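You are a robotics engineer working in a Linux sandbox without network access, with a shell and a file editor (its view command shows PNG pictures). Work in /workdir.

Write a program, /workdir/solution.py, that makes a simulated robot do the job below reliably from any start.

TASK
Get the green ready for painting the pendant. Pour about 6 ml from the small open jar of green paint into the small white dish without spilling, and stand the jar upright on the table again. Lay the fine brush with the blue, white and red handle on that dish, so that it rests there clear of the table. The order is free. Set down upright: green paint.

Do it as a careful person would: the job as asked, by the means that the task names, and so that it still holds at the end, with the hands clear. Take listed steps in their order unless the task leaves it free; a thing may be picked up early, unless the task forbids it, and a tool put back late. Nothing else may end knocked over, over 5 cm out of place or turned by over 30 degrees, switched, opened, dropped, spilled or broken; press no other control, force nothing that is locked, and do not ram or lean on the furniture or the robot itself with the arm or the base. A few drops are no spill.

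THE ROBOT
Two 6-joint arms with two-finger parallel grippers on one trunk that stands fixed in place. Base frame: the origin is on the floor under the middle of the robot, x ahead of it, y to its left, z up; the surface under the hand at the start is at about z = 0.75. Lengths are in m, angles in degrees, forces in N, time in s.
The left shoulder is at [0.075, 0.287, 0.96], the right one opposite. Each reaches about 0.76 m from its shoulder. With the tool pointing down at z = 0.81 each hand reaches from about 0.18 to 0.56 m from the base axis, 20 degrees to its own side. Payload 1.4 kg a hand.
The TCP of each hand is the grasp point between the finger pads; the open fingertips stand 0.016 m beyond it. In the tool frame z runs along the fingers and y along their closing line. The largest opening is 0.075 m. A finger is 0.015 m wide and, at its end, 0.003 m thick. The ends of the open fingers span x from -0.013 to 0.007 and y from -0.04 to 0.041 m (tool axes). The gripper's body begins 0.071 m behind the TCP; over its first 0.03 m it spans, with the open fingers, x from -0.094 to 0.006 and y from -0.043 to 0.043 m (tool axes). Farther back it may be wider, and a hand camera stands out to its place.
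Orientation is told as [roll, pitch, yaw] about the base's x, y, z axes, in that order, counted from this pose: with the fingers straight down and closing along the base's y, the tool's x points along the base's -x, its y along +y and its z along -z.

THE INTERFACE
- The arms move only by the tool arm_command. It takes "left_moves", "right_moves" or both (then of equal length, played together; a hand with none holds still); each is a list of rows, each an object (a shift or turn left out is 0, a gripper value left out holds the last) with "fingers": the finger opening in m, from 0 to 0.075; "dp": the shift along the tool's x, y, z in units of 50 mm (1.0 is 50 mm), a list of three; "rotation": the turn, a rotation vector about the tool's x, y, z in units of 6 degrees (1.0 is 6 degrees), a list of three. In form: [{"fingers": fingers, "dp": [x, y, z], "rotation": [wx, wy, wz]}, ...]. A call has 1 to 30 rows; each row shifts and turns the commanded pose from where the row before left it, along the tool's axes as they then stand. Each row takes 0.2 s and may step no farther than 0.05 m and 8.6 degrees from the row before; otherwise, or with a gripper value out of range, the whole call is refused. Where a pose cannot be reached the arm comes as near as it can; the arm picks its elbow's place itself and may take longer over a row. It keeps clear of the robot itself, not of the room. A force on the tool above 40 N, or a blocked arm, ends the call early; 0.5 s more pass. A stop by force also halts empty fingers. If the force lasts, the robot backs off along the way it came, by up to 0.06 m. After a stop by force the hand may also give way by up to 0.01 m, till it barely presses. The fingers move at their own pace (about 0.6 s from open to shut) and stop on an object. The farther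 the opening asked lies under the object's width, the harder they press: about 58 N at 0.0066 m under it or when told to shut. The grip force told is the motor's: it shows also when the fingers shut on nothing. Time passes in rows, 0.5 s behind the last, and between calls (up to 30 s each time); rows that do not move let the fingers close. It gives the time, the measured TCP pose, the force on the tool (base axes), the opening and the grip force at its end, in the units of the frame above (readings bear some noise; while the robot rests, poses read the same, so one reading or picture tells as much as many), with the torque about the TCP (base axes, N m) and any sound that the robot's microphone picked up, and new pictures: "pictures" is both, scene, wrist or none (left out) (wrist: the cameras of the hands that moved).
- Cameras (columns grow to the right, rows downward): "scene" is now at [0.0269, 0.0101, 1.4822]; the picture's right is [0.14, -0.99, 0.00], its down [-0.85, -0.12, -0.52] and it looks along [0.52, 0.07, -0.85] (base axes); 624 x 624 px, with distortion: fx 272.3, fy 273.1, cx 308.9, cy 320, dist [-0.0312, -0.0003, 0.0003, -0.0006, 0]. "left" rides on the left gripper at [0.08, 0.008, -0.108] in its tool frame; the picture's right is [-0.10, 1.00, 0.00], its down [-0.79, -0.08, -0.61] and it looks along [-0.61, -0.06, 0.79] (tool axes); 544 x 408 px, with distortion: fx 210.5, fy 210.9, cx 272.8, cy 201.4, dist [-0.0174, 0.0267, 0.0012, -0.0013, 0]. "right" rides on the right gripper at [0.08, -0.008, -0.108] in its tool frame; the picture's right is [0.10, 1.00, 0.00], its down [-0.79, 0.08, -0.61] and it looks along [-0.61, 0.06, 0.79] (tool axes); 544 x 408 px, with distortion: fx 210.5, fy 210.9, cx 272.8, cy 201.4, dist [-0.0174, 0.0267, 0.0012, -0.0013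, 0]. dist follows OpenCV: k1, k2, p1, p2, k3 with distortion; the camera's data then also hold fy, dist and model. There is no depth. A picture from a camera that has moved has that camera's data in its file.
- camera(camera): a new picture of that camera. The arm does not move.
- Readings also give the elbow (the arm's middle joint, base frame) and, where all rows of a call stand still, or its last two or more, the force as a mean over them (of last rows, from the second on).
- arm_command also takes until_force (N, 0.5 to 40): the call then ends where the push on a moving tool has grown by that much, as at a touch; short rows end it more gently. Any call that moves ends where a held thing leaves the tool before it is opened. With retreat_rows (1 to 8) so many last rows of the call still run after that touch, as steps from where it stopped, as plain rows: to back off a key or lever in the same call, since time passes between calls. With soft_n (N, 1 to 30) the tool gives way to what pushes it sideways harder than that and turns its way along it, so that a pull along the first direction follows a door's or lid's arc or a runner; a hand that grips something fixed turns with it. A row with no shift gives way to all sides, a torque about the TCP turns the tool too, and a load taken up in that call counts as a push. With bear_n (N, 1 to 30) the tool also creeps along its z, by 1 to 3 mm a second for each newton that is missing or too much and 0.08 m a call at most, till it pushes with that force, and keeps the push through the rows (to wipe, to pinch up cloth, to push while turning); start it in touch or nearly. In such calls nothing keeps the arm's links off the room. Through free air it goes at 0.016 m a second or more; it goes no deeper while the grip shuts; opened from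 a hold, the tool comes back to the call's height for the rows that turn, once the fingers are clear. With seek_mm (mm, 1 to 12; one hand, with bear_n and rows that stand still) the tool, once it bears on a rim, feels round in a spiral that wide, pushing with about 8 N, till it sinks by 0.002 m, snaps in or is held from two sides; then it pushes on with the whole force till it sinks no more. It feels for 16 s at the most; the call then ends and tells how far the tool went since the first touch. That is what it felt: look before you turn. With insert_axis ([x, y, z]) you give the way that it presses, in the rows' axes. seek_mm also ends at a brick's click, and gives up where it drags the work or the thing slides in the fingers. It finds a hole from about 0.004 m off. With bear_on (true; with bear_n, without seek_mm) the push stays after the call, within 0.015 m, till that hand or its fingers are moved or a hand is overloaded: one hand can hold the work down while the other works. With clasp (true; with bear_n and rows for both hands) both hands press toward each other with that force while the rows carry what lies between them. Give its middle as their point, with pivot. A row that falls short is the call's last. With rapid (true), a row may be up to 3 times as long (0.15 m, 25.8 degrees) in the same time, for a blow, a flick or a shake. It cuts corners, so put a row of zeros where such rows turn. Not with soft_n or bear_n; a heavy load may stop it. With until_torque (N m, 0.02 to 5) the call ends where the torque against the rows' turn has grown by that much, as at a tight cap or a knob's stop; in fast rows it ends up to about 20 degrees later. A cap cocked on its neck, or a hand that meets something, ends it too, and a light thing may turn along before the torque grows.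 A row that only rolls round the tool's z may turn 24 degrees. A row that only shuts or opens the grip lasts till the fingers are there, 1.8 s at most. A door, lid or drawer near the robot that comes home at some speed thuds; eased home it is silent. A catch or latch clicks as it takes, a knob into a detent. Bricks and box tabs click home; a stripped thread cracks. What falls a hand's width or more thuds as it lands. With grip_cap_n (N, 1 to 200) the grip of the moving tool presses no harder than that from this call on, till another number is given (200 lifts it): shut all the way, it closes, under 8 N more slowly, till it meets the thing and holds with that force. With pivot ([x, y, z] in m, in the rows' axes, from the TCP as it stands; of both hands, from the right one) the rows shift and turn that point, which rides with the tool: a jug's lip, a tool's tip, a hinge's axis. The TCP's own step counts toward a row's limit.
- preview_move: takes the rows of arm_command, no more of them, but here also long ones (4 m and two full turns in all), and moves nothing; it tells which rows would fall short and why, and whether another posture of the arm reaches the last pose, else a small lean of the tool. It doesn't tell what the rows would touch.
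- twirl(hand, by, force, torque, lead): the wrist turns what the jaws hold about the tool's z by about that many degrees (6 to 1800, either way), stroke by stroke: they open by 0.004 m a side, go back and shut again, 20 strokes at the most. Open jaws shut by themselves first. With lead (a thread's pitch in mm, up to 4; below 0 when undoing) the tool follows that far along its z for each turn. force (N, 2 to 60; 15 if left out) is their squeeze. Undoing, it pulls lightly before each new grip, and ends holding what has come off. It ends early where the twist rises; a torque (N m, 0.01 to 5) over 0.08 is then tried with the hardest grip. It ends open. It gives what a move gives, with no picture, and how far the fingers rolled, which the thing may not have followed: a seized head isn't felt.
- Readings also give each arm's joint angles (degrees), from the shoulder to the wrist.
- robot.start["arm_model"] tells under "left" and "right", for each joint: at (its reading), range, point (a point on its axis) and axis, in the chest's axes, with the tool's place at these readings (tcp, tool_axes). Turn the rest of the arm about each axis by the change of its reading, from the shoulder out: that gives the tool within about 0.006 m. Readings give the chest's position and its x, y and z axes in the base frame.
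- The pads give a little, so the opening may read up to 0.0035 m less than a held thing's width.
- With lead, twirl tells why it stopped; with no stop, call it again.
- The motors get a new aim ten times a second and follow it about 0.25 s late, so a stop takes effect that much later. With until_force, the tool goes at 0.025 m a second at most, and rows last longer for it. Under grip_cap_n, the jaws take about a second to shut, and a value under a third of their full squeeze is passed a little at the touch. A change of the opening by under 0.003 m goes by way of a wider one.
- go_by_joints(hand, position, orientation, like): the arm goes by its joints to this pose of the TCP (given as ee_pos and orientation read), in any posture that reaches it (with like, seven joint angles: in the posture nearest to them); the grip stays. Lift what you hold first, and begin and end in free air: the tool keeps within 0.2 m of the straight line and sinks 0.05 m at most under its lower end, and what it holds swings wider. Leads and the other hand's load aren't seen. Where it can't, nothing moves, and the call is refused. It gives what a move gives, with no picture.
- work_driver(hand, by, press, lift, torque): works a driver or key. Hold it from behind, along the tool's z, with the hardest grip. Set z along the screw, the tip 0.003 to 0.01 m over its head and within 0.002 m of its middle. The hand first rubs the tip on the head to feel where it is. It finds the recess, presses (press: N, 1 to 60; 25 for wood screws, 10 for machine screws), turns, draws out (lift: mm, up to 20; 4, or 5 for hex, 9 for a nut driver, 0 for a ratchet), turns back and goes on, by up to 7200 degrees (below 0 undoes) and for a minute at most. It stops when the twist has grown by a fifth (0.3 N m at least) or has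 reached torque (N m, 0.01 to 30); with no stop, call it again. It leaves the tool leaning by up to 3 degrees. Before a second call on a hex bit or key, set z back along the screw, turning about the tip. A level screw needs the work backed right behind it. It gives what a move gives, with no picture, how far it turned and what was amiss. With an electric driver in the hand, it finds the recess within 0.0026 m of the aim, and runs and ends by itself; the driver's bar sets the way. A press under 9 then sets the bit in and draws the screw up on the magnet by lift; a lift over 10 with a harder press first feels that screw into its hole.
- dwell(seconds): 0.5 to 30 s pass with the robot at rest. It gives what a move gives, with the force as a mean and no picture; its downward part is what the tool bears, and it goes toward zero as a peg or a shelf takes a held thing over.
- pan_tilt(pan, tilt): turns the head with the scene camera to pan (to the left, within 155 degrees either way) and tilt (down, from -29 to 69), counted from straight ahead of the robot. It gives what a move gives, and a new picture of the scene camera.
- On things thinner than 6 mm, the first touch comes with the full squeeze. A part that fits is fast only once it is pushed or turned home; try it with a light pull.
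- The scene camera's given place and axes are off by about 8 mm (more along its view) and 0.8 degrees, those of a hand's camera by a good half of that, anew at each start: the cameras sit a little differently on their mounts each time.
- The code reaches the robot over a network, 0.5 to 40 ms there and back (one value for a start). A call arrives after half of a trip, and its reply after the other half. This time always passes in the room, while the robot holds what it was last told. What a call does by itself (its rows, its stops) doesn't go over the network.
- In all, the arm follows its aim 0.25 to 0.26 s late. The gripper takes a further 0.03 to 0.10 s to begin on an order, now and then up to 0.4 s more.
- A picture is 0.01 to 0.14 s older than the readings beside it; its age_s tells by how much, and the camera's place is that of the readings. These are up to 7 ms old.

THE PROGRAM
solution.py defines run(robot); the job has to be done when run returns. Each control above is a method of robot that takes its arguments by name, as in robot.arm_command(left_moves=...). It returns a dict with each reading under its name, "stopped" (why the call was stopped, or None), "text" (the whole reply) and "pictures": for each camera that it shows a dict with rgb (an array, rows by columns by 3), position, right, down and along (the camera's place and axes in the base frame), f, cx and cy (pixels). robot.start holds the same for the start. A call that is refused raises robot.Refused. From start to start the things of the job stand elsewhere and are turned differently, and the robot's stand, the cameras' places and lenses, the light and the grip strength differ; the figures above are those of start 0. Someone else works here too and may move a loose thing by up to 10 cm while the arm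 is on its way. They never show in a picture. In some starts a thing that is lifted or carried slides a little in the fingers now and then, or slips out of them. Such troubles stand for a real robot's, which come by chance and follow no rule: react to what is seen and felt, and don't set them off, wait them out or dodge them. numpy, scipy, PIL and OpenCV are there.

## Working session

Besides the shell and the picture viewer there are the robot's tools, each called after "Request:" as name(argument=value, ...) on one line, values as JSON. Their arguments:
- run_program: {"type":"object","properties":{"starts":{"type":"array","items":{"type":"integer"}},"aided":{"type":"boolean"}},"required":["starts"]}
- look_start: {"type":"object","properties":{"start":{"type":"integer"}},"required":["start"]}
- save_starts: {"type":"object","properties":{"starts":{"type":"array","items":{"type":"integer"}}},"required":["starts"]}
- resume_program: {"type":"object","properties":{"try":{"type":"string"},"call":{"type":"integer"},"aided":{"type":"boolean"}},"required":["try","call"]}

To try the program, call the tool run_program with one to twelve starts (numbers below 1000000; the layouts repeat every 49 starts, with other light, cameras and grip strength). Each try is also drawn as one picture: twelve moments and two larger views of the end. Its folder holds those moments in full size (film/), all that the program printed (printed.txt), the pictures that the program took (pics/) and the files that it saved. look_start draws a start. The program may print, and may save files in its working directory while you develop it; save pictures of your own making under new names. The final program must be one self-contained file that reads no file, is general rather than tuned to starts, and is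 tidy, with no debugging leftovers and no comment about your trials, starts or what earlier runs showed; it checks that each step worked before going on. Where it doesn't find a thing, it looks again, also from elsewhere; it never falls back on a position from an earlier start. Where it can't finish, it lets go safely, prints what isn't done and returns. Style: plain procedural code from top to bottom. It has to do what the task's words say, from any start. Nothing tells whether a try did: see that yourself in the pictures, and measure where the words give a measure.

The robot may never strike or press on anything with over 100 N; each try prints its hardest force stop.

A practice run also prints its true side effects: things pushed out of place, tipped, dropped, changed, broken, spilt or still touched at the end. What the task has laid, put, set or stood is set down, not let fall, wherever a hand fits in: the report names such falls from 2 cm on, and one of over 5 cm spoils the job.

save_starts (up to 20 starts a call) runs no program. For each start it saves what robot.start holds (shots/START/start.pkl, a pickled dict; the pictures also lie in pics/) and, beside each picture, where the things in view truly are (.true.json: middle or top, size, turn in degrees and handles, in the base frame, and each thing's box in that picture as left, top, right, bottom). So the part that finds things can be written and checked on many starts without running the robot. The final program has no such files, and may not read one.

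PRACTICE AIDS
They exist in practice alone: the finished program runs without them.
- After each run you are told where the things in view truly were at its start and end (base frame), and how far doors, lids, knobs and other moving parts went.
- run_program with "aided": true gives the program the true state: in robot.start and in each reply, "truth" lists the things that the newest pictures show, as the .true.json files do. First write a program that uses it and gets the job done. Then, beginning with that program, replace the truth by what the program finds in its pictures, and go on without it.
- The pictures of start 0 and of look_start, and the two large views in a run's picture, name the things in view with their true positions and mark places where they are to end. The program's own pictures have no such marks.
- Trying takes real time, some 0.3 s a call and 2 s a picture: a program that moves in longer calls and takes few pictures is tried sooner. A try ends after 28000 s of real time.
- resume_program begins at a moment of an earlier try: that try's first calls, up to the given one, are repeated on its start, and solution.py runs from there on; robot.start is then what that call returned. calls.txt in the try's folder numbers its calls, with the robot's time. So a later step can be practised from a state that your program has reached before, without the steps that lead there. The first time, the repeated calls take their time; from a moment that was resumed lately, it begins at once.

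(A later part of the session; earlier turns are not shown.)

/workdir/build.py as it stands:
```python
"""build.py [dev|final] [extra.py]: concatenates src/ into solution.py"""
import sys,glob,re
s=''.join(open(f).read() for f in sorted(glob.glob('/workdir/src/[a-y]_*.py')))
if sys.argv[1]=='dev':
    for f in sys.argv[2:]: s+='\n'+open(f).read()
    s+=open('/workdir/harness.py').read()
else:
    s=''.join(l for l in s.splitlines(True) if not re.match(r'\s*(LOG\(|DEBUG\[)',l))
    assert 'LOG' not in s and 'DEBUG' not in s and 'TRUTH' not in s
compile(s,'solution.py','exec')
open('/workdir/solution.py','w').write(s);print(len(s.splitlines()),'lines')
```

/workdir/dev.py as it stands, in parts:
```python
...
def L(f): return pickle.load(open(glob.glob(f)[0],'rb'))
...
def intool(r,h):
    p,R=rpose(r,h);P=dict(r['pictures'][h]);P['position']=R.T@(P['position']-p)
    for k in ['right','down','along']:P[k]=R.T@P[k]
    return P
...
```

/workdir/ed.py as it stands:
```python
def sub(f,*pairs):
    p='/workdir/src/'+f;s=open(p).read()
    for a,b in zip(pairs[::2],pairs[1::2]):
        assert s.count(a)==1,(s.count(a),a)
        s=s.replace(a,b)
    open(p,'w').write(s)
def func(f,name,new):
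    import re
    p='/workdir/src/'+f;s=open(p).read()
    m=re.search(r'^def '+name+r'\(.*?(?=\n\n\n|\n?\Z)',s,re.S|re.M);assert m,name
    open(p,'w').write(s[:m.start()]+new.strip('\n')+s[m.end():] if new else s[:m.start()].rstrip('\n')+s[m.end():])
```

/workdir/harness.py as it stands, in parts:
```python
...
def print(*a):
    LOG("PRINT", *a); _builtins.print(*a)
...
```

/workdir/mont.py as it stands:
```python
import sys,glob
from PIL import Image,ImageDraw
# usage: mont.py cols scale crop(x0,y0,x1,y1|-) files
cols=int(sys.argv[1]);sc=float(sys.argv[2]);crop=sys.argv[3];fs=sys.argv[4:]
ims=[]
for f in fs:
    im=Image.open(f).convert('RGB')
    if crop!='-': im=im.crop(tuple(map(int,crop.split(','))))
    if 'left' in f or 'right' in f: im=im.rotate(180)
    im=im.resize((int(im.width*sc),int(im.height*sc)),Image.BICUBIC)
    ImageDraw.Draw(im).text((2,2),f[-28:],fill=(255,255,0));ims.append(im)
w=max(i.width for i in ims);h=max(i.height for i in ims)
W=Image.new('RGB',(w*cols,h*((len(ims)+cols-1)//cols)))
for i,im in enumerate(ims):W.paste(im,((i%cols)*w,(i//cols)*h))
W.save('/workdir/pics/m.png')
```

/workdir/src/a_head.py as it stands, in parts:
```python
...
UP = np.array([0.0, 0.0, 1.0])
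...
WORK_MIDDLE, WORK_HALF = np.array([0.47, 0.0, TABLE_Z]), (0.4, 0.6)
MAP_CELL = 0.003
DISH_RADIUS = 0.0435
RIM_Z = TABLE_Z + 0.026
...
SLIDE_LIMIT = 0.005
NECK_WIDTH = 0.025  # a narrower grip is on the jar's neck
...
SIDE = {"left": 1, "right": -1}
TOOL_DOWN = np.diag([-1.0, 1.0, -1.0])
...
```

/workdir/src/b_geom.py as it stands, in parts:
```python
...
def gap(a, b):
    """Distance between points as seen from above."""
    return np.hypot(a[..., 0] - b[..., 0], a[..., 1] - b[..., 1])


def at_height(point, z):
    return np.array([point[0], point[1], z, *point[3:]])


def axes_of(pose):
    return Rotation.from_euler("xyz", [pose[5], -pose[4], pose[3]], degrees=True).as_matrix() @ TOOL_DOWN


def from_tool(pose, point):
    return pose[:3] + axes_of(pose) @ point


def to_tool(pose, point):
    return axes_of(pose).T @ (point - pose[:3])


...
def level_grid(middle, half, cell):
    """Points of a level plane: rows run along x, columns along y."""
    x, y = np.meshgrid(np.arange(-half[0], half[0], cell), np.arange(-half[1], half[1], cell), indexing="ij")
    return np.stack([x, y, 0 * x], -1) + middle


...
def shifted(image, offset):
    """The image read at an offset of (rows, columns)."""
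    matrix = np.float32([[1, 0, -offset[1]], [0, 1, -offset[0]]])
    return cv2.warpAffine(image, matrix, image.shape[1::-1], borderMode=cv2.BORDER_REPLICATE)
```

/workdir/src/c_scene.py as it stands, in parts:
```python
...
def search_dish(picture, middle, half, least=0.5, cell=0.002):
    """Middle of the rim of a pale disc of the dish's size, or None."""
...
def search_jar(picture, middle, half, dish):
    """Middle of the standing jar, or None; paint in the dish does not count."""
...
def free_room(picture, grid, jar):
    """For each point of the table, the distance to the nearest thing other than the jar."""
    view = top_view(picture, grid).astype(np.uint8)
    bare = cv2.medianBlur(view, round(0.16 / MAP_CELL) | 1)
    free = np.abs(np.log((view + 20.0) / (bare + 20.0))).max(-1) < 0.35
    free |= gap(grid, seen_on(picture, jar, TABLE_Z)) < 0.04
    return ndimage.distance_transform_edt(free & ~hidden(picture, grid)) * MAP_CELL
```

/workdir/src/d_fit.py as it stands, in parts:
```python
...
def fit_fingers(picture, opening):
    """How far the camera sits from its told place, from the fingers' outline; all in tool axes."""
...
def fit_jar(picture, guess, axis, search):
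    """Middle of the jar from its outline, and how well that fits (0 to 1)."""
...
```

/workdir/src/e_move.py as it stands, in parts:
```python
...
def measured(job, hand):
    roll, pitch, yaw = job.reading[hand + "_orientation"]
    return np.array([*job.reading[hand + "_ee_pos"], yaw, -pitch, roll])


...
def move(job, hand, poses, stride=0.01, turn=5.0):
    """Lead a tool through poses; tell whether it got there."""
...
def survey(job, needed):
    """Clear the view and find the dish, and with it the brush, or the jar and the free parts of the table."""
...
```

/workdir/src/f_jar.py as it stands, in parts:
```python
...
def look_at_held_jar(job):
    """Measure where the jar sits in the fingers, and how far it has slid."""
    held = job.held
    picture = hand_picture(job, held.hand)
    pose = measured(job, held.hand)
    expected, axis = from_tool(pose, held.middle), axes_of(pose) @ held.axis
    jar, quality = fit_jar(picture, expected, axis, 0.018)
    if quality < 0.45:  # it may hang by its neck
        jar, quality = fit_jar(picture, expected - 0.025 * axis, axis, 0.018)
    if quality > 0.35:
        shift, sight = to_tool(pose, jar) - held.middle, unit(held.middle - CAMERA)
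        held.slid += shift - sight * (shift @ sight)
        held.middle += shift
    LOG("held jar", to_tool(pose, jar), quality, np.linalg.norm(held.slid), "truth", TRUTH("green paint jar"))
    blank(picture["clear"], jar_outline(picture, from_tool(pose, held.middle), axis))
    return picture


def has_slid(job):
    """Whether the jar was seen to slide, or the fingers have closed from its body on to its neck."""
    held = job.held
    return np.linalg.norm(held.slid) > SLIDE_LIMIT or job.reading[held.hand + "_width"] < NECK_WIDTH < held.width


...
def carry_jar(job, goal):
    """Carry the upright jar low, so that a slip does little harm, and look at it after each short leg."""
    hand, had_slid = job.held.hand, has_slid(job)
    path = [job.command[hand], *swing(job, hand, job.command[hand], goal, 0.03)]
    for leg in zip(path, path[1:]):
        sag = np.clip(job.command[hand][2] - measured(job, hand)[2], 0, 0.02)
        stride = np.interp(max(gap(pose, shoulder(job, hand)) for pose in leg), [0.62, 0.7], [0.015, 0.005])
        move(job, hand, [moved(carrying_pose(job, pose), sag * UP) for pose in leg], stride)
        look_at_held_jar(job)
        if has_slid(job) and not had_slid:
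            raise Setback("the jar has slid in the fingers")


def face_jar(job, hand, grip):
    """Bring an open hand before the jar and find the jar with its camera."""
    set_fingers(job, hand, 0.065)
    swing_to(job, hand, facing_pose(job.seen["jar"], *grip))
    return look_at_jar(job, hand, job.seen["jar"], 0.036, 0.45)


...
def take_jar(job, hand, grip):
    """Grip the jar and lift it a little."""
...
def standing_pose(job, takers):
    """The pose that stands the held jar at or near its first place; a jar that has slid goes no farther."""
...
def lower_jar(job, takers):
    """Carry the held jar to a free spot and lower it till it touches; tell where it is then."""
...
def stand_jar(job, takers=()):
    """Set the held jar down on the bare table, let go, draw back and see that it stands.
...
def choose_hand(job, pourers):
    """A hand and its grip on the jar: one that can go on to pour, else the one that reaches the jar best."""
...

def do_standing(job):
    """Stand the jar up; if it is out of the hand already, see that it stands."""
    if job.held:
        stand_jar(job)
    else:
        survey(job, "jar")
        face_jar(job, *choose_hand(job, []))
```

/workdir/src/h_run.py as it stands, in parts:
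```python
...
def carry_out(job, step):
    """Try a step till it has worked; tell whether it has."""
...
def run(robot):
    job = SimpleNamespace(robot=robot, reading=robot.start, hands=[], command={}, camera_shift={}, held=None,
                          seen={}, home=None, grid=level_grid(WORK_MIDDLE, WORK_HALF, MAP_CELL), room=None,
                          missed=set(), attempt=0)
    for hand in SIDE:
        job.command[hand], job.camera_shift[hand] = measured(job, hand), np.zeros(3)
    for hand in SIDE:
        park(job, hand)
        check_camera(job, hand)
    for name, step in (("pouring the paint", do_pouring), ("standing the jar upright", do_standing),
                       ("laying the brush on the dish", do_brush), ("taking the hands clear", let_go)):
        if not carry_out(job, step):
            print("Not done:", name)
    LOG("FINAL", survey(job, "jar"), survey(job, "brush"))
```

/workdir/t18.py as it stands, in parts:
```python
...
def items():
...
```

Request:
run_program(starts=[261,269,146,129,150,48,106,155], aided=true)

```text
start 261: the program ran to its end; ended at 198 s after 193 calls; force stops 0; side effects: none; picture: runs/058_start261/film.png
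truly, at the start (base frame, m): green paint jar middle [0.679, 0.03, 0.768], turned -176.0 degrees; mixing dish middle [0.299, 0.076, 0.763], turned -99.0 degrees; work table top [0.765, 0.05, 0.75], turned -90.0 degrees; fine paint brush middle [0.374, -0.081, 0.753], turned -127.0 degrees; wooden liner brush middle [0.515, -0.295, 0.753], turned 103.0 degrees; half-painted pendant middle [0.55, 0.048, 0.751], turned -90.0 degrees; green paint jar lid middle [0.602, -0.047, 0.755], turned -90.0 degrees; blue paint jar middle [0.625, -0.225, 0.768], turned -80.0 degrees; cotton bud middle [0.585, -0.31, 0.752], turned 70.0 degrees; cotton bud middle [0.608, -0.335, 0.752], turned 81.0 degrees
truly, at the end (base frame, m): green paint jar middle [0.68, 0.021, 0.768], turned -176.0 degrees; mixing dish middle [0.299, 0.076, 0.763], turned -101.0 degrees; work table top [0.765, 0.05, 0.75], turned -90.0 degrees; fine paint brush middle [0.305, 0.076, 0.778], turned -63.0 degrees; flat paint brush middle [0.505, 0.385, 0.754], turned -98.0 degrees; sponge middle [0.53, -0.45, 0.766]; resin brush middle [0.538, 0.385, 0.753], turned -94.0 degrees; yellow pendant middle [0.58, 0.61, 0.805], turned -90.0 degrees; wooden liner brush middle [0.515, -0.295, 0.753], turned 103.0 degrees; banding wheel middle [0.58, 0.61, 0.798], turned to -0.0 degrees (shut 0.0, open 360.0); pencil middle [0.48, 0.67, 0.754], turned -86.0 degrees; banding wheel base middle [0.58, 0.61, 0.768], turned -90.0 degrees; cotton bud middle [0.585, -0.31, 0.752], turned 70.0 degrees; necklace middle [0.622, -0.412, 0.752], turned -90.0 degrees; cotton bud middle [0.608, -0.335, 0.752], turned 81.0 degrees; blue paint jar lid middle [0.625, -0.225, 0.785], turned -80.0 degrees
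truly, parts that move: banding wheel turns from 0 (shut) to 360 (open) degrees: -0 at the start, -0 to -0 on the way, -0 at the end

start 269: the program ran to its end; ended at 172 s after 203 calls; force stops 0; side effects: none; picture: runs/058_start269/film.png
truly, at the start (base frame, m): green paint jar middle [0.42, -0.121, 0.768], turned -162.0 degrees; mixing dish middle [0.251, 0.118, 0.763], turned -76.0 degrees; work table top [0.665, 0.0, 0.75], turned -90.0 degrees; fine paint brush middle [0.217, -0.104, 0.753], turned -141.0 degrees; sponge middle [0.43, -0.5, 0.766]; wooden liner brush middle [0.415, -0.345, 0.753], turned 103.0 degrees; half-painted pendant middle [0.45, -0.001, 0.751], turned -90.0 degrees; cotton bud middle [0.485, -0.36, 0.752], turned 70.0 degrees; flat paint brush middle [0.405, 0.335, 0.754], turned -98.0 degrees; cotton bud middle [0.508, -0.385, 0.752], turned 81.0 degrees; necklace middle [0.522, -0.462, 0.752], turned -90.0 degrees; resin brush middle [0.438, 0.335, 0.753], turned -94.0 degrees; blue paint jar lid middle [0.525, -0.275, 0.785], turned -80.0 degrees; blue paint jar middle [0.525, -0.275, 0.768], turned -80.0 degrees; green paint jar lid middle [0.502, -0.097, 0.755], turned -90.0 degrees; water glass middle [0.6, -0.365, 0.787], turned -90.0 degrees
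truly, at the end (base frame, m): green paint jar middle [0.426, -0.124, 0.768], turned -162.0 degrees; mixing dish middle [0.251, 0.118, 0.763], turned -75.0 degrees; work table top [0.665, 0.0, 0.75], turned -90.0 degrees; fine paint brush middle [0.235, 0.131, 0.778], turned 151.0 degrees; sponge middle [0.43, -0.5, 0.766]; wooden liner brush middle [0.415, -0.345, 0.753], turned 103.0 degrees; yellow pendant middle [0.48, 0.56, 0.805], turned -90.0 degrees; banding wheel middle [0.48, 0.56, 0.798], turned to -0.0 degrees (shut 0.0, open 360.0); flat paint brush middle [0.405, 0.335, 0.754], turned -98.0 degrees; cotton bud middle [0.485, -0.36, 0.752], turned 70.0 degrees; resin brush middle [0.438, 0.335, 0.753], turned -94.0 degrees; cotton bud middle [0.508, -0.385, 0.752], turned 81.0 degrees; necklace middle [0.522, -0.462, 0.752], turned -90.0 degrees; banding wheel base middle [0.48, 0.56, 0.768], turned -90.0 degrees; pencil middle [0.38, 0.62, 0.754], turned -86.0 degrees; blue paint jar lid middle [0.525, -0.275, 0.785], turned -80.0 degrees
truly, parts that move: banding wheel turns from 0 (shut) to 360 (open) degrees: -0 at the start, -0 to -0 on the way, -0 at the end

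start 146: the program ran to its end; ended at 222 s after 216 calls; force stops 0; side effects: none; picture: runs/058_start146/film.png
truly, at the start (base frame, m): green paint jar middle [0.63, 0.192, 0.768], turned -102.0 degrees; mixing dish middle [0.371, -0.014, 0.763], turned -67.0 degrees; work table top [0.718, 0.293, 0.75], turned -45.0 degrees; fine paint brush middle [0.506, -0.188, 0.753], turned -28.0 degrees; flat paint brush middle [0.297, 0.346, 0.754], turned -53.0 degrees; resin brush middle [0.32, 0.37, 0.753], turned -49.0 degrees; half-painted pendant middle [0.567, 0.141, 0.751], turned -45.0 degrees; green paint jar lid middle [0.671, 0.11, 0.755], turned -45.0 degrees; yellow paint jar lid middle [0.62, 0.377, 0.785], turned -23.0 degrees; orange paint jar lid middle [0.573, 0.436, 0.785], turned -79.0 degrees
truly, at the end (base frame, m): green paint jar middle [0.636, 0.186, 0.768], turned -103.0 degrees; mixing dish middle [0.371, -0.014, 0.763], turned -67.0 degrees; work table top [0.718, 0.293, 0.75], turned -45.0 degrees; fine paint brush middle [0.371, -0.007, 0.778], turned 11.0 degrees; resin brush middle [0.32, 0.37, 0.753], turned -49.0 degrees; flat paint brush middle [0.297, 0.346, 0.754], turned -53.0 degrees; yellow pendant middle [0.191, 0.559, 0.805], turned -45.0 degrees; square pendant blank middle [0.382, 0.537, 0.752], turned -39.0 degrees; banding wheel middle [0.191, 0.559, 0.798], turned to -0.0 degrees (shut 0.0, open 360.0); brush pot middle [0.53, 0.53, 0.797], turned -45.0 degrees; banding wheel base middle [0.191, 0.559, 0.768], turned -45.0 degrees; square pendant blank middle [0.435, 0.605, 0.752], turned -54.0 degrees; orange paint jar lid middle [0.573, 0.436, 0.785], turned -79.0 degrees; round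 pendant blank middle [0.339, 0.651, 0.751], turned -30.0 degrees; orange paint jar middle [0.573, 0.436, 0.768], turned -79.0 degrees; yellow paint jar lid middle [0.62, 0.377, 0.785], turned -23.0 degrees
truly, parts that move: banding wheel turns from 0 (shut) to 360 (open) degrees: -0 at the start, -0 to -0 on the way, -0 at the end
Setback: the brush is not where it was expected

start 129: the program ran to its end; ended at 219 s after 247 calls; force stops 0; side effects: none; picture: runs/058_start129/film.png
truly, at the start (base frame, m): green paint jar middle [0.575, -0.191, 0.768], turned -164.0 degrees; mixing dish middle [0.35, 0.178, 0.763], turned 15.0 degrees; work table top [0.715, 0.0, 0.75], turned -90.0 degrees; fine paint brush middle [0.241, -0.149, 0.753], turned -117.0 degrees; sponge middle [0.48, -0.5, 0.766]; wooden liner brush middle [0.465, -0.345, 0.753], turned 103.0 degrees; cotton bud middle [0.535, -0.36, 0.752], turned 70.0 degrees; flat paint brush middle [0.455, 0.335, 0.754], turned -98.0 degrees; half-painted pendant middle [0.5, -0.001, 0.751], turned -90.0 degrees; cotton bud middle [0.558, -0.385, 0.752], turned 81.0 degrees; necklace middle [0.572, -0.462, 0.752], turned -90.0 degrees; resin brush middle [0.488, 0.335, 0.753], turned -94.0 degrees; blue paint jar lid middle [0.575, -0.275, 0.785], turned -80.0 degrees; blue paint jar middle [0.575, -0.275, 0.768], turned -80.0 degrees; water glass middle [0.65, -0.365, 0.787], turned -90.0 degrees; green paint jar lid middle [0.552, -0.097, 0.755], turned -90.0 degrees
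truly, at the end (base frame, m): green paint jar middle [0.579, -0.188, 0.768], turned -163.0 degrees; mixing dish middle [0.347, 0.177, 0.763], turned 5.0 degrees; work table top [0.715, 0.0, 0.75], turned -90.0 degrees; fine paint brush middle [0.355, 0.18, 0.778], turned -45.0 degrees; flat paint brush middle [0.455, 0.335, 0.754], turned -98.0 degrees; yellow pendant middle [0.53, 0.56, 0.805], turned -90.0 degrees; banding wheel middle [0.53, 0.56, 0.798], turned to -0.0 degrees (shut 0.0, open 360.0); resin brush middle [0.488, 0.335, 0.753], turned -94.0 degrees; sponge middle [0.48, -0.5, 0.766]; pencil middle [0.43, 0.62, 0.754], turned -86.0 degrees; wooden liner brush middle [0.465, -0.345, 0.753], turned 103.0 degrees; banding wheel base middle [0.53, 0.56, 0.768], turned -90.0 degrees; cotton bud middle [0.535, -0.36, 0.752], turned 70.0 degrees; cotton bud middle [0.558, -0.385, 0.752], turned 81.0 degrees; necklace middle [0.572, -0.462, 0.752], turned -90.0 degrees; blue paint jar lid middle [0.575, -0.275, 0.785], turned -80.0 degrees
truly, parts that move: banding wheel turns from 0 (shut) to 360 (open) degrees: -0 at the start, -0 to -0 on the way, -0 at the end

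start 150: the program ran to its end; ended at 199 s after 238 calls; force stops 0; side effects: none; picture: runs/058_start150/film.png
truly, at the start (base frame, m): green paint jar middle [0.662, -0.027, 0.768], turned 26.0 degrees; mixing dish middle [0.522, 0.119, 0.763], turned -162.0 degrees; work table top [0.715, 0.0, 0.75], turned -90.0 degrees; fine paint brush middle [0.436, -0.137, 0.753], turned 2.0 degrees; half-painted pendant middle [0.5, -0.001, 0.751], turned -90.0 degrees; flat paint brush middle [0.455, 0.335, 0.754], turned -98.0 degrees; resin brush middle [0.488, 0.335, 0.753], turned -94.0 degrees; green paint jar lid middle [0.552, -0.097, 0.755], turned -90.0 degrees; wooden liner brush middle [0.465, -0.345, 0.753], turned 103.0 degrees; blue paint jar lid middle [0.575, -0.275, 0.785], turned -80.0 degrees
truly, at the end (base frame, m): green paint jar middle [0.666, -0.025, 0.768], turned 26.0 degrees; mixing dish middle [0.521, 0.113, 0.763], turned -141.0 degrees; work table top [0.715, 0.0, 0.75], turned -90.0 degrees; fine paint brush middle [0.521, 0.118, 0.778], turned -35.0 degrees; flat paint brush middle [0.455, 0.335, 0.754], turned -98.0 degrees; yellow pendant middle [0.53, 0.56, 0.805], turned -90.0 degrees; sponge middle [0.48, -0.5, 0.766]; banding wheel middle [0.53, 0.56, 0.798], turned to -0.0 degrees (shut 0.0, open 360.0); resin brush middle [0.488, 0.335, 0.753], turned -94.0 degrees; wooden liner brush middle [0.465, -0.345, 0.753], turned 103.0 degrees; pencil middle [0.43, 0.62, 0.754], turned -86.0 degrees; banding wheel base middle [0.53, 0.56, 0.768], turned -90.0 degrees; cotton bud middle [0.535, -0.36, 0.752], turned 70.0 degrees; cotton bud middle [0.558, -0.385, 0.752], turned 81.0 degrees; necklace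 middle [0.572, -0.462, 0.752], turned -90.0 degrees; blue paint jar lid middle [0.575, -0.275, 0.785], turned -80.0 degrees
truly, parts that move: banding wheel turns from 0 (shut) to 360 (open) degrees: -0 at the start, -0 to -0 on the way, -0 at the end
Setback: the brush is not where it was expected

start 48: the program ran to its end; ended at 201 s after 193 calls; force stops 0; side effects: none; picture: runs/058_start48/film.png
truly, at the start (base frame, m): green paint jar middle [0.63, 0.192, 0.768], turned -102.0 degrees; mixing dish middle [0.371, -0.014, 0.763], turned -67.0 degrees; work table top [0.718, 0.294, 0.75], turned -45.0 degrees; fine paint brush middle [0.506, -0.188, 0.753], turned -28.0 degrees; flat paint brush middle [0.297, 0.347, 0.754], turned -53.0 degrees; resin brush middle [0.32, 0.37, 0.753], turned -49.0 degrees; half-painted pendant middle [0.567, 0.141, 0.751], turned -45.0 degrees; orange paint jar lid middle [0.573, 0.437, 0.785], turned -79.0 degrees; yellow paint jar lid middle [0.62, 0.377, 0.785], turned -23.0 degrees; orange paint jar middle [0.573, 0.437, 0.768], turned -79.0 degrees; yellow paint jar middle [0.62, 0.377, 0.768], turned -23.0 degrees; square pendant blank middle [0.382, 0.538, 0.752], turned -39.0 degrees; green paint jar lid middle [0.671, 0.11, 0.755], turned -45.0 degrees; white paint jar lid middle [0.684, 0.338, 0.785], turned -53.0 degrees; banding wheel middle [0.191, 0.559, 0.798], turned to -0.0 degrees (shut 0.0, open 360.0); brush pot middle [0.53, 0.531, 0.797], turned -45.0 degrees
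truly, at the end (base frame, m): green paint jar middle [0.636, 0.185, 0.768], turned -101.0 degrees; mixing dish middle [0.371, -0.014, 0.763], turned -67.0 degrees; work table top [0.718, 0.294, 0.75], turned -45.0 degrees; fine paint brush middle [0.373, -0.01, 0.778], turned 13.0 degrees; resin brush middle [0.32, 0.37, 0.753], turned -49.0 degrees; yellow pendant middle [0.191, 0.559, 0.805], turned -45.0 degrees; flat paint brush middle [0.297, 0.347, 0.754], turned -53.0 degrees; square pendant blank middle [0.382, 0.538, 0.752], turned -39.0 degrees; banding wheel middle [0.191, 0.559, 0.798], turned to -0.0 degrees (shut 0.0, open 360.0); brush pot middle [0.53, 0.531, 0.797], turned -45.0 degrees; banding wheel base middle [0.191, 0.559, 0.768], turned -45.0 degrees; square pendant blank middle [0.435, 0.605, 0.752], turned -54.0 degrees; orange paint jar lid middle [0.573, 0.437, 0.785], turned -79.0 degrees; round pendant blank middle [0.339, 0.651, 0.751], turned -30.0 degrees; orange paint jar middle [0.573, 0.437, 0.768], turned -79.0 degrees; yellow paint jar lid middle [0.62, 0.377, 0.785], turned -23.0 degrees
truly, parts that move: banding wheel turns from 0 (shut) to 360 (open) degrees: -0 at the start, -0 to -0 on the way, -0 at the end

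start 106: the program ran to its end; ended at 273 s after 319 calls; force stops 0; side effects: none; picture: runs/058_start106/film.png
truly, at the start (base frame, m): green paint jar middle [0.712, 0.004, 0.768], turned 97.0 degrees; mixing dish middle [0.294, 0.132, 0.763], turned -111.0 degrees; work table top [0.765, 0.05, 0.75], turned -90.0 degrees; fine paint brush middle [0.268, -0.078, 0.753], turned 91.0 degrees; sponge middle [0.53, -0.45, 0.766]; wooden liner brush middle [0.515, -0.295, 0.753], turned 103.0 degrees; half-painted pendant middle [0.55, 0.049, 0.751], turned -90.0 degrees; flat paint brush middle [0.505, 0.385, 0.754], turned -98.0 degrees; cotton bud middle [0.585, -0.31, 0.752], turned 70.0 degrees; resin brush middle [0.538, 0.385, 0.753], turned -94.0 degrees; cotton bud middle [0.608, -0.335, 0.752], turned 81.0 degrees; necklace middle [0.622, -0.412, 0.752], turned -90.0 degrees; green paint jar lid middle [0.602, -0.047, 0.755], turned -90.0 degrees; blue paint jar lid middle [0.625, -0.225, 0.785], turned -80.0 degrees
truly, at the end (base frame, m): green paint jar middle [0.631, 0.075, 0.768], turned 109.0 degrees; mixing dish middle [0.294, 0.132, 0.763], turned -111.0 degrees; work table top [0.765, 0.05, 0.75], turned -90.0 degrees; fine paint brush middle [0.289, 0.143, 0.778], turned 116.0 degrees; sponge middle [0.53, -0.45, 0.766]; flat paint brush middle [0.505, 0.385, 0.754], turned -98.0 degrees; resin brush middle [0.538, 0.385, 0.753], turned -94.0 degrees; wooden liner brush middle [0.515, -0.295, 0.753], turned 103.0 degrees; yellow pendant middle [0.58, 0.61, 0.805], turned -90.0 degrees; banding wheel middle [0.58, 0.61, 0.798], turned to -0.0 degrees (shut 0.0, open 360.0); cotton bud middle [0.585, -0.31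, 0.752], turned 70.0 degrees; pencil middle [0.48, 0.67, 0.754], turned -86.0 degrees; necklace middle [0.622, -0.412, 0.752], turned -90.0 degrees; cotton bud middle [0.608, -0.335, 0.752], turned 81.0 degrees; banding wheel base middle [0.58, 0.61, 0.768], turned -90.0 degrees; blue paint jar lid middle [0.625, -0.225, 0.785], turned -80.0 degrees
truly, parts that move: banding wheel turns from 0 (shut) to 360 (open) degrees: -0 at the start, -0 to -0 on the way, -0 at the end

start 155: the program ran to its end; ended at 242 s after 278 calls; force stops 0; side effects: none; picture: runs/058_start155/film.png
truly, at the start (base frame, m): green paint jar middle [0.712, 0.004, 0.768], turned 97.0 degrees; mixing dish middle [0.294, 0.132, 0.763], turned -111.0 degrees; work table top [0.765, 0.05, 0.75], turned -90.0 degrees; fine paint brush middle [0.268, -0.078, 0.753], turned 91.0 degrees; flat paint brush middle [0.505, 0.385, 0.754], turned -98.0 degrees; sponge middle [0.53, -0.45, 0.766]; resin brush middle [0.538, 0.385, 0.753], turned -94.0 degrees; half-painted pendant middle [0.55, 0.048, 0.751], turned -90.0 degrees; wooden liner brush middle [0.515, -0.295, 0.753], turned 103.0 degrees; cotton bud middle [0.585, -0.31, 0.752], turned 70.0 degrees; cotton bud middle [0.608, -0.335, 0.752], turned 81.0 degrees; necklace middle [0.622, -0.412, 0.752], turned -90.0 degrees; green paint jar lid middle [0.602, -0.047, 0.755], turned -90.0 degrees
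truly, at the end (base frame, m): green paint jar middle [0.639, 0.077, 0.768], turned 114.0 degrees; mixing dish middle [0.294, 0.132, 0.763], turned -111.0 degrees; work table top [0.765, 0.05, 0.75], turned -90.0 degrees; fine paint brush middle [0.288, 0.143, 0.778], turned 117.0 degrees; sponge middle [0.53, -0.45, 0.766]; flat paint brush middle [0.505, 0.385, 0.754], turned -98.0 degrees; resin brush middle [0.538, 0.385, 0.753], turned -94.0 degrees; wooden liner brush middle [0.515, -0.295, 0.753], turned 103.0 degrees; yellow pendant middle [0.58, 0.61, 0.805], turned -90.0 degrees; banding wheel middle [0.58, 0.61, 0.798], turned to -0.0 degrees (shut 0.0, open 360.0); cotton bud middle [0.585, -0.31, 0.752], turned 70.0 degrees; pencil middle [0.48, 0.67, 0.754], turned -86.0 degrees; necklace middle [0.622, -0.412, 0.752], turned -90.0 degrees; cotton bud middle [0.608, -0.335, 0.752], turned 81.0 degrees; banding wheel base middle [0.58, 0.61, 0.768], turned -90.0 degrees; blue paint jar lid middle [0.625, -0.225, 0.785], turned -80.0 degrees
truly, parts that move: banding wheel turns from 0 (shut) to 360 (open) degrees: -0 at the start, -0 to -0 on the way, -0 at the end
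```

```bash
cd /workdir
cat > mkres.py <<'EOF'
from dev import *
import zlib,base64
def P(n):
    f=f'runs/057_start261/pics/{n}.png'
    d={k:(np.array(v) if isinstance(v,list) else v) for k,v in json.load(open(f[:-4]+'.json')).items()}
    d['rgb']=cv2.imread(f)[...,::-1].copy();return d
def pose_of(W,h):
    T=intool(L('shots/0/start.pkl'),h);A=np.array([W['right'],W['down'],W['along']]).T@np.array([T['right'],T['down'],T['along']])
    r,p,y=Rotation.from_matrix(A@TOOL_DOWN).as_euler('xyz',degrees=True);return np.array([*(W['position']-A@T['position']),y,-p,r]),T
sh={}
for n,h in (('002_left','left'),('005_right','right')):
    W=P(n);_,T=pose_of(W,h);W.update({k:T[k] for k in ('position','right','down','along')});sh[h],q=fit_fingers(W,.075);print(sh[h]*1000,q)
S=P('006_scene');dish=search_dish(S,at_height(WORK_MIDDLE,RIM_Z),WORK_HALF);j0=search_jar(S,WORK_MIDDLE,WORK_HALF,dish)
W=P('044_left');pose,_=pose_of(W,'left');W['position']=W['position']+axes_of(pose)@sh['left']
jar,q=fit_jar(W,from_tool(pose,np.array([.003,0,.004])),UP,.012);print(jar*1000,q,pose[3:])
room=shifted(free_room(S,level_grid(WORK_MIDDLE,WORK_HALF,MAP_CELL),j0),(j0-jar)/MAP_CELL)
blob=base64.b64encode(zlib.compress(pickle.dumps(dict(sh=sh,dish=dish,j0=j0,jar=jar,pose=pose,room=np.uint8(np.clip(room*1000,0,255)))))).decode()
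open('exp/res261.py','w').write('''
import zlib, base64, pickle
def run(robot):
    s = pickle.loads(zlib.decompress(base64.b64decode("%s")))
    job = SimpleNamespace(robot=robot, reading=robot.start, hands=list(SIDE), command={}, camera_shift=s["sh"], held=None,
                          seen={"dish": s["dish"], "jar": s["j0"]}, home=s["jar"], grid=level_grid(WORK_MIDDLE, WORK_HALF, MAP_CELL),
                          room=s["room"] / 1000, missed=set(), attempt=0)
    for hand in SIDE:
        job.command[hand] = measured(job, hand)
    pose, jar = s["pose"], s["jar"]
    job.held = SimpleNamespace(name="jar", hand="left", width=0.0285, taken=pose, lean=pose[4], stood=jar,
                               middle=to_tool(pose, jar) * [1, 0, 1], axis=axes_of(pose).T @ UP, slid=np.zeros(3))
    look_at_held_jar(job)
    print("slid", has_slid(job), np.linalg.norm(job.held.slid), job.reading["left_width"])
    for step in (do_pouring, do_standing, do_brush, let_go):
        if not carry_out(job, step):
            print("Not done:", step.__name__)
'''%blob)
EOF
python mkres.py && python build.py dev exp/res261.py
```

```text
[6.7 3.4 2. ] 0.5975924730300903
[-0.7 -0.7 -6.6] 0.6627400517463684
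[678.1  24.4 770.4] 0.6176262684197869 [-39.5  49.5   0.5]
1280 lines
```

Request:
resume_program(try="057_start261", call=47, aided=true)

```text
start 261: the program ran to its end; ended at 304 s after 397 calls; force stops 0; side effects: jar green tipped; spilled 3 ml or g; something was spilt; picture: runs/059_start261/film.png
truly, at the start (base frame, m): green paint jar middle [0.679, 0.03, 0.768], turned -176.0 degrees; mixing dish middle [0.299, 0.076, 0.763], turned -99.0 degrees; work table top [0.765, 0.05, 0.75], turned -90.0 degrees; fine paint brush middle [0.374, -0.081, 0.753], turned -127.0 degrees; wooden liner brush middle [0.515, -0.295, 0.753], turned 103.0 degrees; half-painted pendant middle [0.55, 0.048, 0.751], turned -90.0 degrees; green paint jar lid middle [0.602, -0.047, 0.755], turned -90.0 degrees; blue paint jar middle [0.625, -0.225, 0.768], turned -80.0 degrees; cotton bud middle [0.585, -0.31, 0.752], turned 70.0 degrees; cotton bud middle [0.608, -0.335, 0.752], turned 81.0 degrees
truly, at the end (base frame, m): green paint jar middle [0.551, 0.009, 0.764], turned 105.0 degrees; mixing dish middle [0.299, 0.076, 0.763], turned -100.0 degrees; work table top [0.765, 0.05, 0.75], turned -90.0 degrees; fine paint brush middle [0.303, 0.079, 0.778], turned -63.0 degrees; flat paint brush middle [0.505, 0.385, 0.754], turned -98.0 degrees; sponge middle [0.53, -0.45, 0.766]; resin brush middle [0.538, 0.385, 0.753], turned -94.0 degrees; yellow pendant middle [0.58, 0.61, 0.805], turned -90.0 degrees; banding wheel middle [0.58, 0.61, 0.798], turned to -0.0 degrees (shut 0.0, open 360.0); wooden liner brush middle [0.515, -0.295, 0.753], turned 103.0 degrees; pencil middle [0.48, 0.67, 0.754], turned -86.0 degrees; banding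 wheel base middle [0.58, 0.61, 0.768], turned -90.0 degrees; cotton bud middle [0.585, -0.31, 0.752], turned 70.0 degrees; necklace middle [0.622, -0.412, 0.752], turned -90.0 degrees; cotton bud middle [0.608, -0.335, 0.752], turned 81.0 degrees; blue paint jar lid middle [0.625, -0.225, 0.785], turned -80.0 degrees
truly, parts that move: banding wheel turns from 0 (shut) to 360 (open) degrees: -0 at the start, -0 to -0 on the way, -0 at the end
slid True 0.02335437363167202 0.0209
Setback: the jar has left the fingers
Setback: the jar is not standing where it was expected
Setback: the jar is not standing where it was expected
Setback: the jar is not standing where it was expected
Setback: the jar is not standing where it was expected
Setback: the jar is not standing where it was expected
Setback: the jar is not standing where it was expected
Not done: do_pouring
Setback: the jar is not standing where it was expected
Setback: the jar is not standing where it was expected
Setback: the jar is not standing where it was expected
Setback: the jar is not standing where it was expected
Setback: the jar is not standing where it was expected
Setback: the jar is not standing where it was expected
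Setback: the jar is not standing where it was expected
Not done: do_standing
Setback: the brush is not where it was expected
```

```bash
cd /workdir && grep -v "pv " runs/059_start261/log.txt | head -24 | cut -c1-190; ls runs/059_start261/pics | grep png | head -8; python mont.py 3 0.8 - $(ls runs/059_start261/pics/*left.png | head -6); sed -n '/^def spot_costs/,/^# ---/p' src/f_jar.py
```

```text
   #1 t=33.5 lP 1 [0.598 0.0198 0.8027] [0.3 -48.6 -39.9] F [5.5 -2.2 -1.5] w 0.0209 58.4
held jar [0.0297 0.0051 0.0001] 0.477 0.02335 truth [[0.6 0.026 0.769] -179 4]
PRINT slid True 0.02335 0.0209
stand at [0.616 0.006 0.7704] 20 0.0415 0.04
   #3 t=35.4 l 4 [0.6035 0.0173 0.823] [-0.1 -49 -34.3] F [-3.7 1.9 -2] w 0.0208 57.7
   #4 t=36.1 lP 1 [0.6035 0.0172 0.8232] [-0.1 -49 -34.3] F [-1.8 0.6 -2.3] w 0.0208 57.8
held jar [0.0251 0.0022 0.0153] 0.5394 0.02506 truth [[0.605 0.023 0.79] -174 4]
   #5 t=37.7 l 3 [0.6132 0.0132 0.8389] [0.2 -50.2 -29.7] F [-4.4 2.2 0.8] w 0.0208 58
   #6 t=38.4 lP 1 [0.6132 0.0131 0.839] [0.2 -50.3 -29.7] F [-4.9 2.3 0.4] w 0.0208 57.9
held jar [0.0231 0.0014 0.0219] 0.471 0.02587 truth [[0.616 0.019 0.806] -169 5]
   #7 t=40.5 l 3 [0.6197 0.0079 0.8424] [-0.1 -50.9 -23.9] F [0.5 0.3 0.2] w 0 44.1 !! stopped in row 3 (left hand): the held thing left the tool; the commanded pose is now the measured one
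PRINT Setback: the jar has left the fingers
   #8 t=41.8 l 3 [0.6196 0.0078 0.8422] [-0.1 -50.9 -23.9] F [-0.3 2 0.4] w 0.0249 0.1
   #9 t=45.7 l 17 [0.3423 0.4413 1.018] [0.6 -49.8 -0.2] F [3.2 -0.1 -0.9] w 0.0249 0.1
   #10 t=46.9 r 3 [0.3386 -0.4433 1.019] [-0.1 -49.7 -0.3] F [0.5 0.6 -0.4] w 0.0698 0
   #11 picture scene
search_dish 0.8 [0.304 0.088 0.776]
search_jar 0.8913 [0.532 0.015 0.7685]
way left [100 0 0] [0.01 -0.015]
way right [100 0 0] [0.01 -0.015]
grip left -15 43 0.3474
   #26 t=49.6 l 3 [0.3413 0.4407 1.017] [0 -49.7 0.1] F [0.2 -1 -1.6] w 0.0653 0.1
   #27 t=53.5 l 17 [0.4762 0.0643 0.8576] [-0.4 -43.1 -46.4] F [-6.1 3.3 0.2] w 0.0653 0.1
   #28 t=54.2 lP 1 [0.4762 0.0642 0.8577] [-0.4 -43.2 -46.4] F [-4.2 1.8 0.7] w 0.0653 0.1
054_left.png
058_left.png
060_left.png
067_scene.png
085_left.png
090_scene.png
108_left.png
113_scene.png
def spot_costs(job, goal, hands):
    """For each point of the table, how bad a place it is for the jar.

    A good one is free, in easy reach of some hands, and beside a goal rather than before it. It lies
    roughly between the dish and the jar's first place, where the table surely does not end.
    """
    grid, dish = job.grid, job.seen["dish"]
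    detour = gap(grid, dish) + gap(grid, job.home) - gap(dish, job.home)
    cost = gap(grid, goal) + 2 * np.maximum(0, detour - 0.12) + 5 * np.maximum(0, 0.14 - gap(grid, dish))
    if has_slid(job):
        return cost + 10 * np.maximum(0, 0.04 - job.room)
    for hand in hands:
        cost += 5 * np.maximum(0, np.abs(gap(grid, shoulder(job, hand)) - 0.48) - 0.13)
    return cost + 10 * np.maximum(0, 0.05 - job.room) + np.maximum(0, goal[0] - grid[..., 0])


def standing_pose(job, takers):
    """The pose that stands the held jar at or near its first place; a jar that has slid goes no farther."""
    held = job.held
    goal = from_tool(job.command[held.hand], held.middle) if has_slid(job) else job.home
    put_back = pose_with(held.middle, held.stood, *held.taken[3:])
    if gap(held.stood, goal) < 0.03 and room_at(job, held.stood) > 0 and (has_slid(job) or not takers):
        return put_back
    cost = spot_costs(job, goal, {held.hand, *takers})
    for _ in range(40):
        spot = at_height(job.grid.reshape(-1, 3)[cost.argmin()], held.stood[2])
        for twist in (0, 20, -20, 40, -40):
            pose = pose_with(held.middle, spot, outward(job, held.hand, spot) + twist, held.lean)
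            if crowding(job, pose) < 1 and in_reach(job, held.hand, [backed(pose, 0.06), pose]):
                LOG("stand at", spot, twist, cost.min(), room_at(job, spot))
                return pose
        cost[gap(job.grid, spot) < 0.025] = np.inf
    return put_back


def lower_jar(job, takers):
    """Carry the held jar to a free spot and lower it till it touches; tell where it is then."""
    held, hand = job.held, job.held.hand
    pose = standing_pose(job, takers)
    if gap(pose, job.command[hand]) > 0.03:
        carry_jar(job, pose)
    move(job, hand, [at_height(pose, min(pose[2] + 0.016, job.command[hand][2]))])
    lower_to_touch(job, hand)
    LOG("STAND", from_tool(measured(job, hand), held.middle), "dz", from_tool(measured(job, hand), held.middle)[2] - held.stood[2])
    return from_tool(measured(job, hand), held.middle)


def stand_jar(job, takers=()):
    """Set the held jar down on the bare table, let go, draw back and see that it stands.

    The takers are the hands that are to pick it up again.
    """
    hand = job.held.hand
    jar = lower_jar(job, takers)
    if jar[2] > job.held.stood[2] + 0.004:  # something lies under it
        job.room = np.minimum(job.room, gap(job.grid, jar) - 0.025)
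        nudge(job, hand, 0.03 * UP)
        jar = lower_jar(job, takers)
    set_fingers(job, hand, 0.06)
    job.held = None
    rise(job, hand)
    look_at_jar(job, hand, jar, 0.015)


# ---------------------------------------------------------------- pouring
```

View /workdir/pics/m.png

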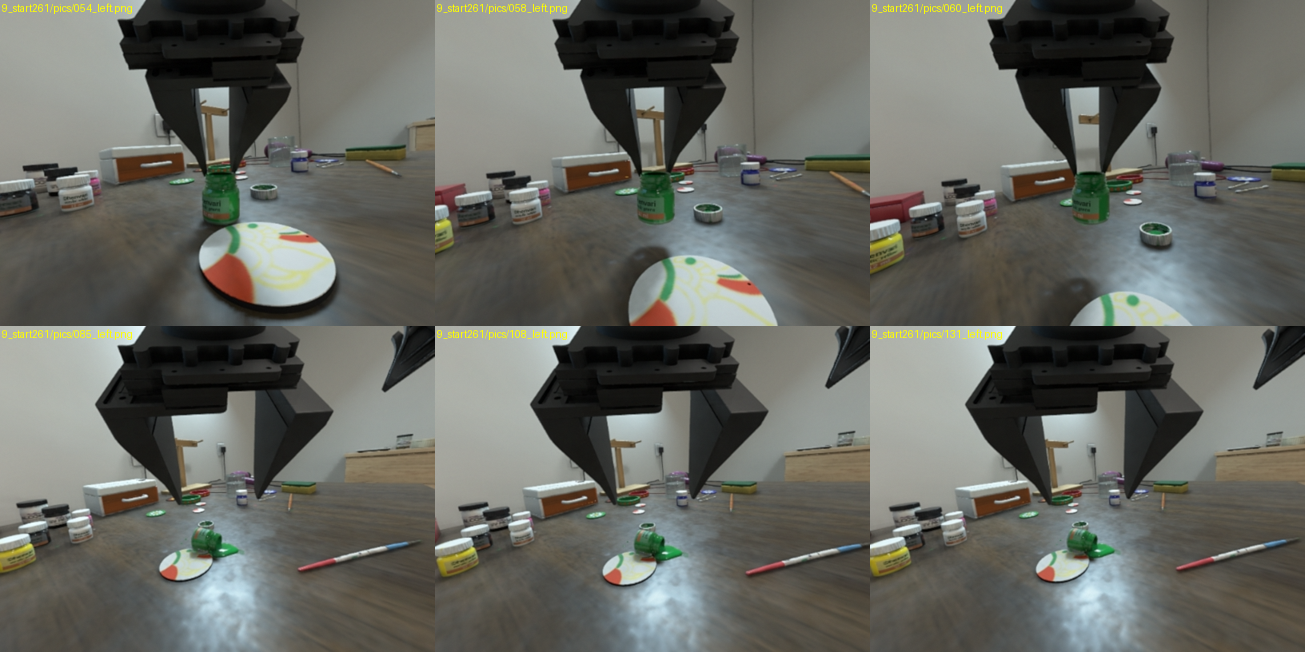

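```bash
cd /workdir && cat > e1.py <<'EOF'
from ed import *
sub('f_jar.py',
'''    jar, quality = fit_jar(picture, expected, axis, 0.018)
    if quality < 0.45:  # it may hang by its neck
        jar, quality = fit_jar(picture, expected - 0.025 * axis, axis, 0.018)
''','''    fits = [fit_jar(picture, expected, axis, 0.018)]
    if fits[0][1] < 0.5:  # it may have slid a long way
        fits.append(fit_jar(picture, expected - 0.025 * axis, axis, 0.018))
    jar, quality = max(fits, key=lambda entry: entry[1])
''')
func('f_jar.py','has_slid','''
def caught_by_neck(job):
    """Whether the jar has slid so far that the fingers have closed from its body on to its neck."""
    return job.reading[job.held.hand + "_width"] < min(NECK_WIDTH, job.held.width - 0.003)


def has_slid(job):
    return np.linalg.norm(job.held.slid) > SLIDE_LIMIT or caught_by_neck(job)
''')
sub('f_jar.py','''    The takers are the hands that are to pick it up again.
    """
    hand = job.held.hand
    jar = lower_jar(job, takers)
    if jar[2] > job.held.stood[2] + 0.004:  # something lies under it
''','''    The takers are the hands that are to pick it up again.
    """
    hand = job.held.hand
    jar = lower_jar(job, takers)
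    if jar[2] > job.held.stood[2] + 0.004 and not caught_by_neck(job):  # something lies under it
''',
'''    """Carry the held jar to a free spot and lower it till it touches; tell where it is then."""
    held, hand = job.held, job.held.hand
    pose = standing_pose(job, takers)
    if gap(pose, job.command[hand]) > 0.03:
        carry_jar(job, pose)
    move(job, hand, [at_height(pose, min(pose[2] + 0.016, job.command[hand][2]))])
''','''    """Carry the held jar to a free spot and lower it till it touches; tell where it is then.

    A jar caught by its neck is barely held, so it goes straight down unless the dish is under it.
    """
    held, hand = job.held, job.held.hand
    if not caught_by_neck(job) or gap(job.command[hand], job.seen["dish"]) < DISH_RADIUS + 0.03:
        pose = standing_pose(job, takers)
        if gap(pose, job.command[hand]) > 0.03:
            carry_jar(job, pose)
        move(job, hand, [at_height(pose, min(pose[2] + 0.016, job.command[hand][2]))])
''',
'''    hand, had_slid = job.held.hand, has_slid(job)
''','''    hand, hold = job.held.hand, (has_slid(job), caught_by_neck(job))
''',
'''        if has_slid(job) and not had_slid:
''','''        if (has_slid(job), caught_by_neck(job)) > hold:
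''')
sub('f_jar.py',
'''    hand, hold = job.held.hand, (has_slid(job), caught_by_neck(job))
''','''    hand, had_slid, was_caught = job.held.hand, has_slid(job), caught_by_neck(job)
''',
'''        if (has_slid(job), caught_by_neck(job)) > hold:
''','''        if (has_slid(job) and not had_slid) or (caught_by_neck(job) and not was_caught):
''')
func('f_jar.py','do_standing','''
def do_standing(job):
    """Stand the jar up; if it is out of the hand already, see that it stands where the table was bare."""
    if not job.held:
        bare = job.grid[job.room > 0.02]
        survey(job, "jar")
        hand, grip = choose_hand(job, [])
        if np.any(gap(bare, face_jar(job, hand, grip)) < MAP_CELL):
            return
        take_jar(job, hand, grip)
    stand_jar(job)
''')
sub('h_run.py','''    job = SimpleNamespace(robot=robot, reading=robot.start, hands=[], command={}, camera_shift={}, held=None,
                          seen={}, home=None, grid=level_grid(WORK_MIDDLE, WORK_HALF, MAP_CELL), room=None,
                          missed=set(), attempt=0)
''','''    grid = level_grid(WORK_MIDDLE, WORK_HALF, MAP_CELL)
    job = SimpleNamespace(robot=robot, reading=robot.start, hands=[], command={}, camera_shift={}, held=None,
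                          seen={}, home=None, grid=grid, room=np.ones(grid.shape[:2]), missed=set(), attempt=0)
''')
EOF
python e1.py && python build.py dev exp/res261.py
python - <<'EOF'
import glob,re,numpy as np
for runs in ('05[05]','058'):
    z=[]
    for d in glob.glob(f'/workdir/runs/{runs}_start*/log.txt'):
        for l in open(d):
            m=re.search(r'^held jar.*truth \[\[(\S+) (\S+) (\S+)\] \S+ (\d+)\]',l)
            if m and int(m[4])<10: z.append(float(m[3])-.768)
    print(runs,len(z),np.percentile(np.array(z)*1000,[0,10,25,50,75,90,100]).round())
w=[]
for d in glob.glob('/workdir/runs/0[45]*_start*/log.txt'):
    for l in open(d):
        m=re.search(r' w (\S+) ',l)
        if m: last=float(m[1])
        if l.startswith('GRIP'): w.append(last*1000)
print(np.sort(w).round(1))
EOF
```

```text
1291 lines
05[05] 166 [ 6. 15. 22. 29. 37. 47. 57.]
058 177 [11. 21. 25. 30. 38. 46. 56.]
[24.2 24.2 24.3 24.9 26.4 27.2 27.2 27.5 27.6 27.7 27.7 27.7 27.7 27.7
 27.7 27.7 27.8 27.8 27.8 27.8 27.9 27.9 27.9 28.  28.  28.  28.1 28.1
 28.1 28.2 28.2 28.3 28.3 28.3 28.3 28.4 28.5 28.5 28.5 28.5 28.5 28.6
 28.6 28.6 28.6 28.6 28.6 28.6 28.7 28.7 28.8 28.9 28.9 29.  29.  29.1
 29.2 29.2 29.4 29.4 29.5 29.6]
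```

Request:
resume_program(try="057_start261", call=47, aided=true)

```text
start 261: the program ran to its end; ended at 251 s after 219 calls; force stops 0; side effects: none; picture: runs/060_start261/film.png
truly, at the start (base frame, m): green paint jar middle [0.679, 0.03, 0.768], turned -176.0 degrees; mixing dish middle [0.299, 0.076, 0.763], turned -99.0 degrees; work table top [0.765, 0.05, 0.75], turned -90.0 degrees; fine paint brush middle [0.374, -0.081, 0.753], turned -127.0 degrees; wooden liner brush middle [0.515, -0.295, 0.753], turned 103.0 degrees; half-painted pendant middle [0.55, 0.048, 0.751], turned -90.0 degrees; green paint jar lid middle [0.602, -0.047, 0.755], turned -90.0 degrees; blue paint jar middle [0.625, -0.225, 0.768], turned -80.0 degrees; cotton bud middle [0.585, -0.31, 0.752], turned 70.0 degrees; cotton bud middle [0.608, -0.335, 0.752], turned 81.0 degrees
truly, at the end (base frame, m): green paint jar middle [0.647, 0.084, 0.768], turned -154.0 degrees; mixing dish middle [0.299, 0.076, 0.763], turned -100.0 degrees; work table top [0.765, 0.05, 0.75], turned -90.0 degrees; fine paint brush middle [0.303, 0.078, 0.778], turned -64.0 degrees; flat paint brush middle [0.505, 0.385, 0.754], turned -98.0 degrees; sponge middle [0.53, -0.45, 0.766]; resin brush middle [0.538, 0.385, 0.753], turned -94.0 degrees; wooden liner brush middle [0.515, -0.295, 0.753], turned 103.0 degrees; yellow pendant middle [0.58, 0.61, 0.805], turned -90.0 degrees; banding wheel middle [0.58, 0.61, 0.798], turned to -0.0 degrees (shut 0.0, open 360.0); pencil middle [0.48, 0.67, 0.754], turned -86.0 degrees; banding wheel base middle [0.58, 0.61, 0.768], turned -90.0 degrees; cotton bud middle [0.585, -0.31, 0.752], turned 70.0 degrees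; necklace middle [0.622, -0.412, 0.752], turned -90.0 degrees; cotton bud middle [0.608, -0.335, 0.752], turned 81.0 degrees; blue paint jar lid middle [0.625, -0.225, 0.785], turned -80.0 degrees
truly, parts that move: banding wheel turns from 0 (shut) to 360 (open) degrees: -0 at the start, -0 to -0 on the way, -0 at the end
slid True 0.03074874853463721 0.0209
Setback: the brush is not where it was expected
```

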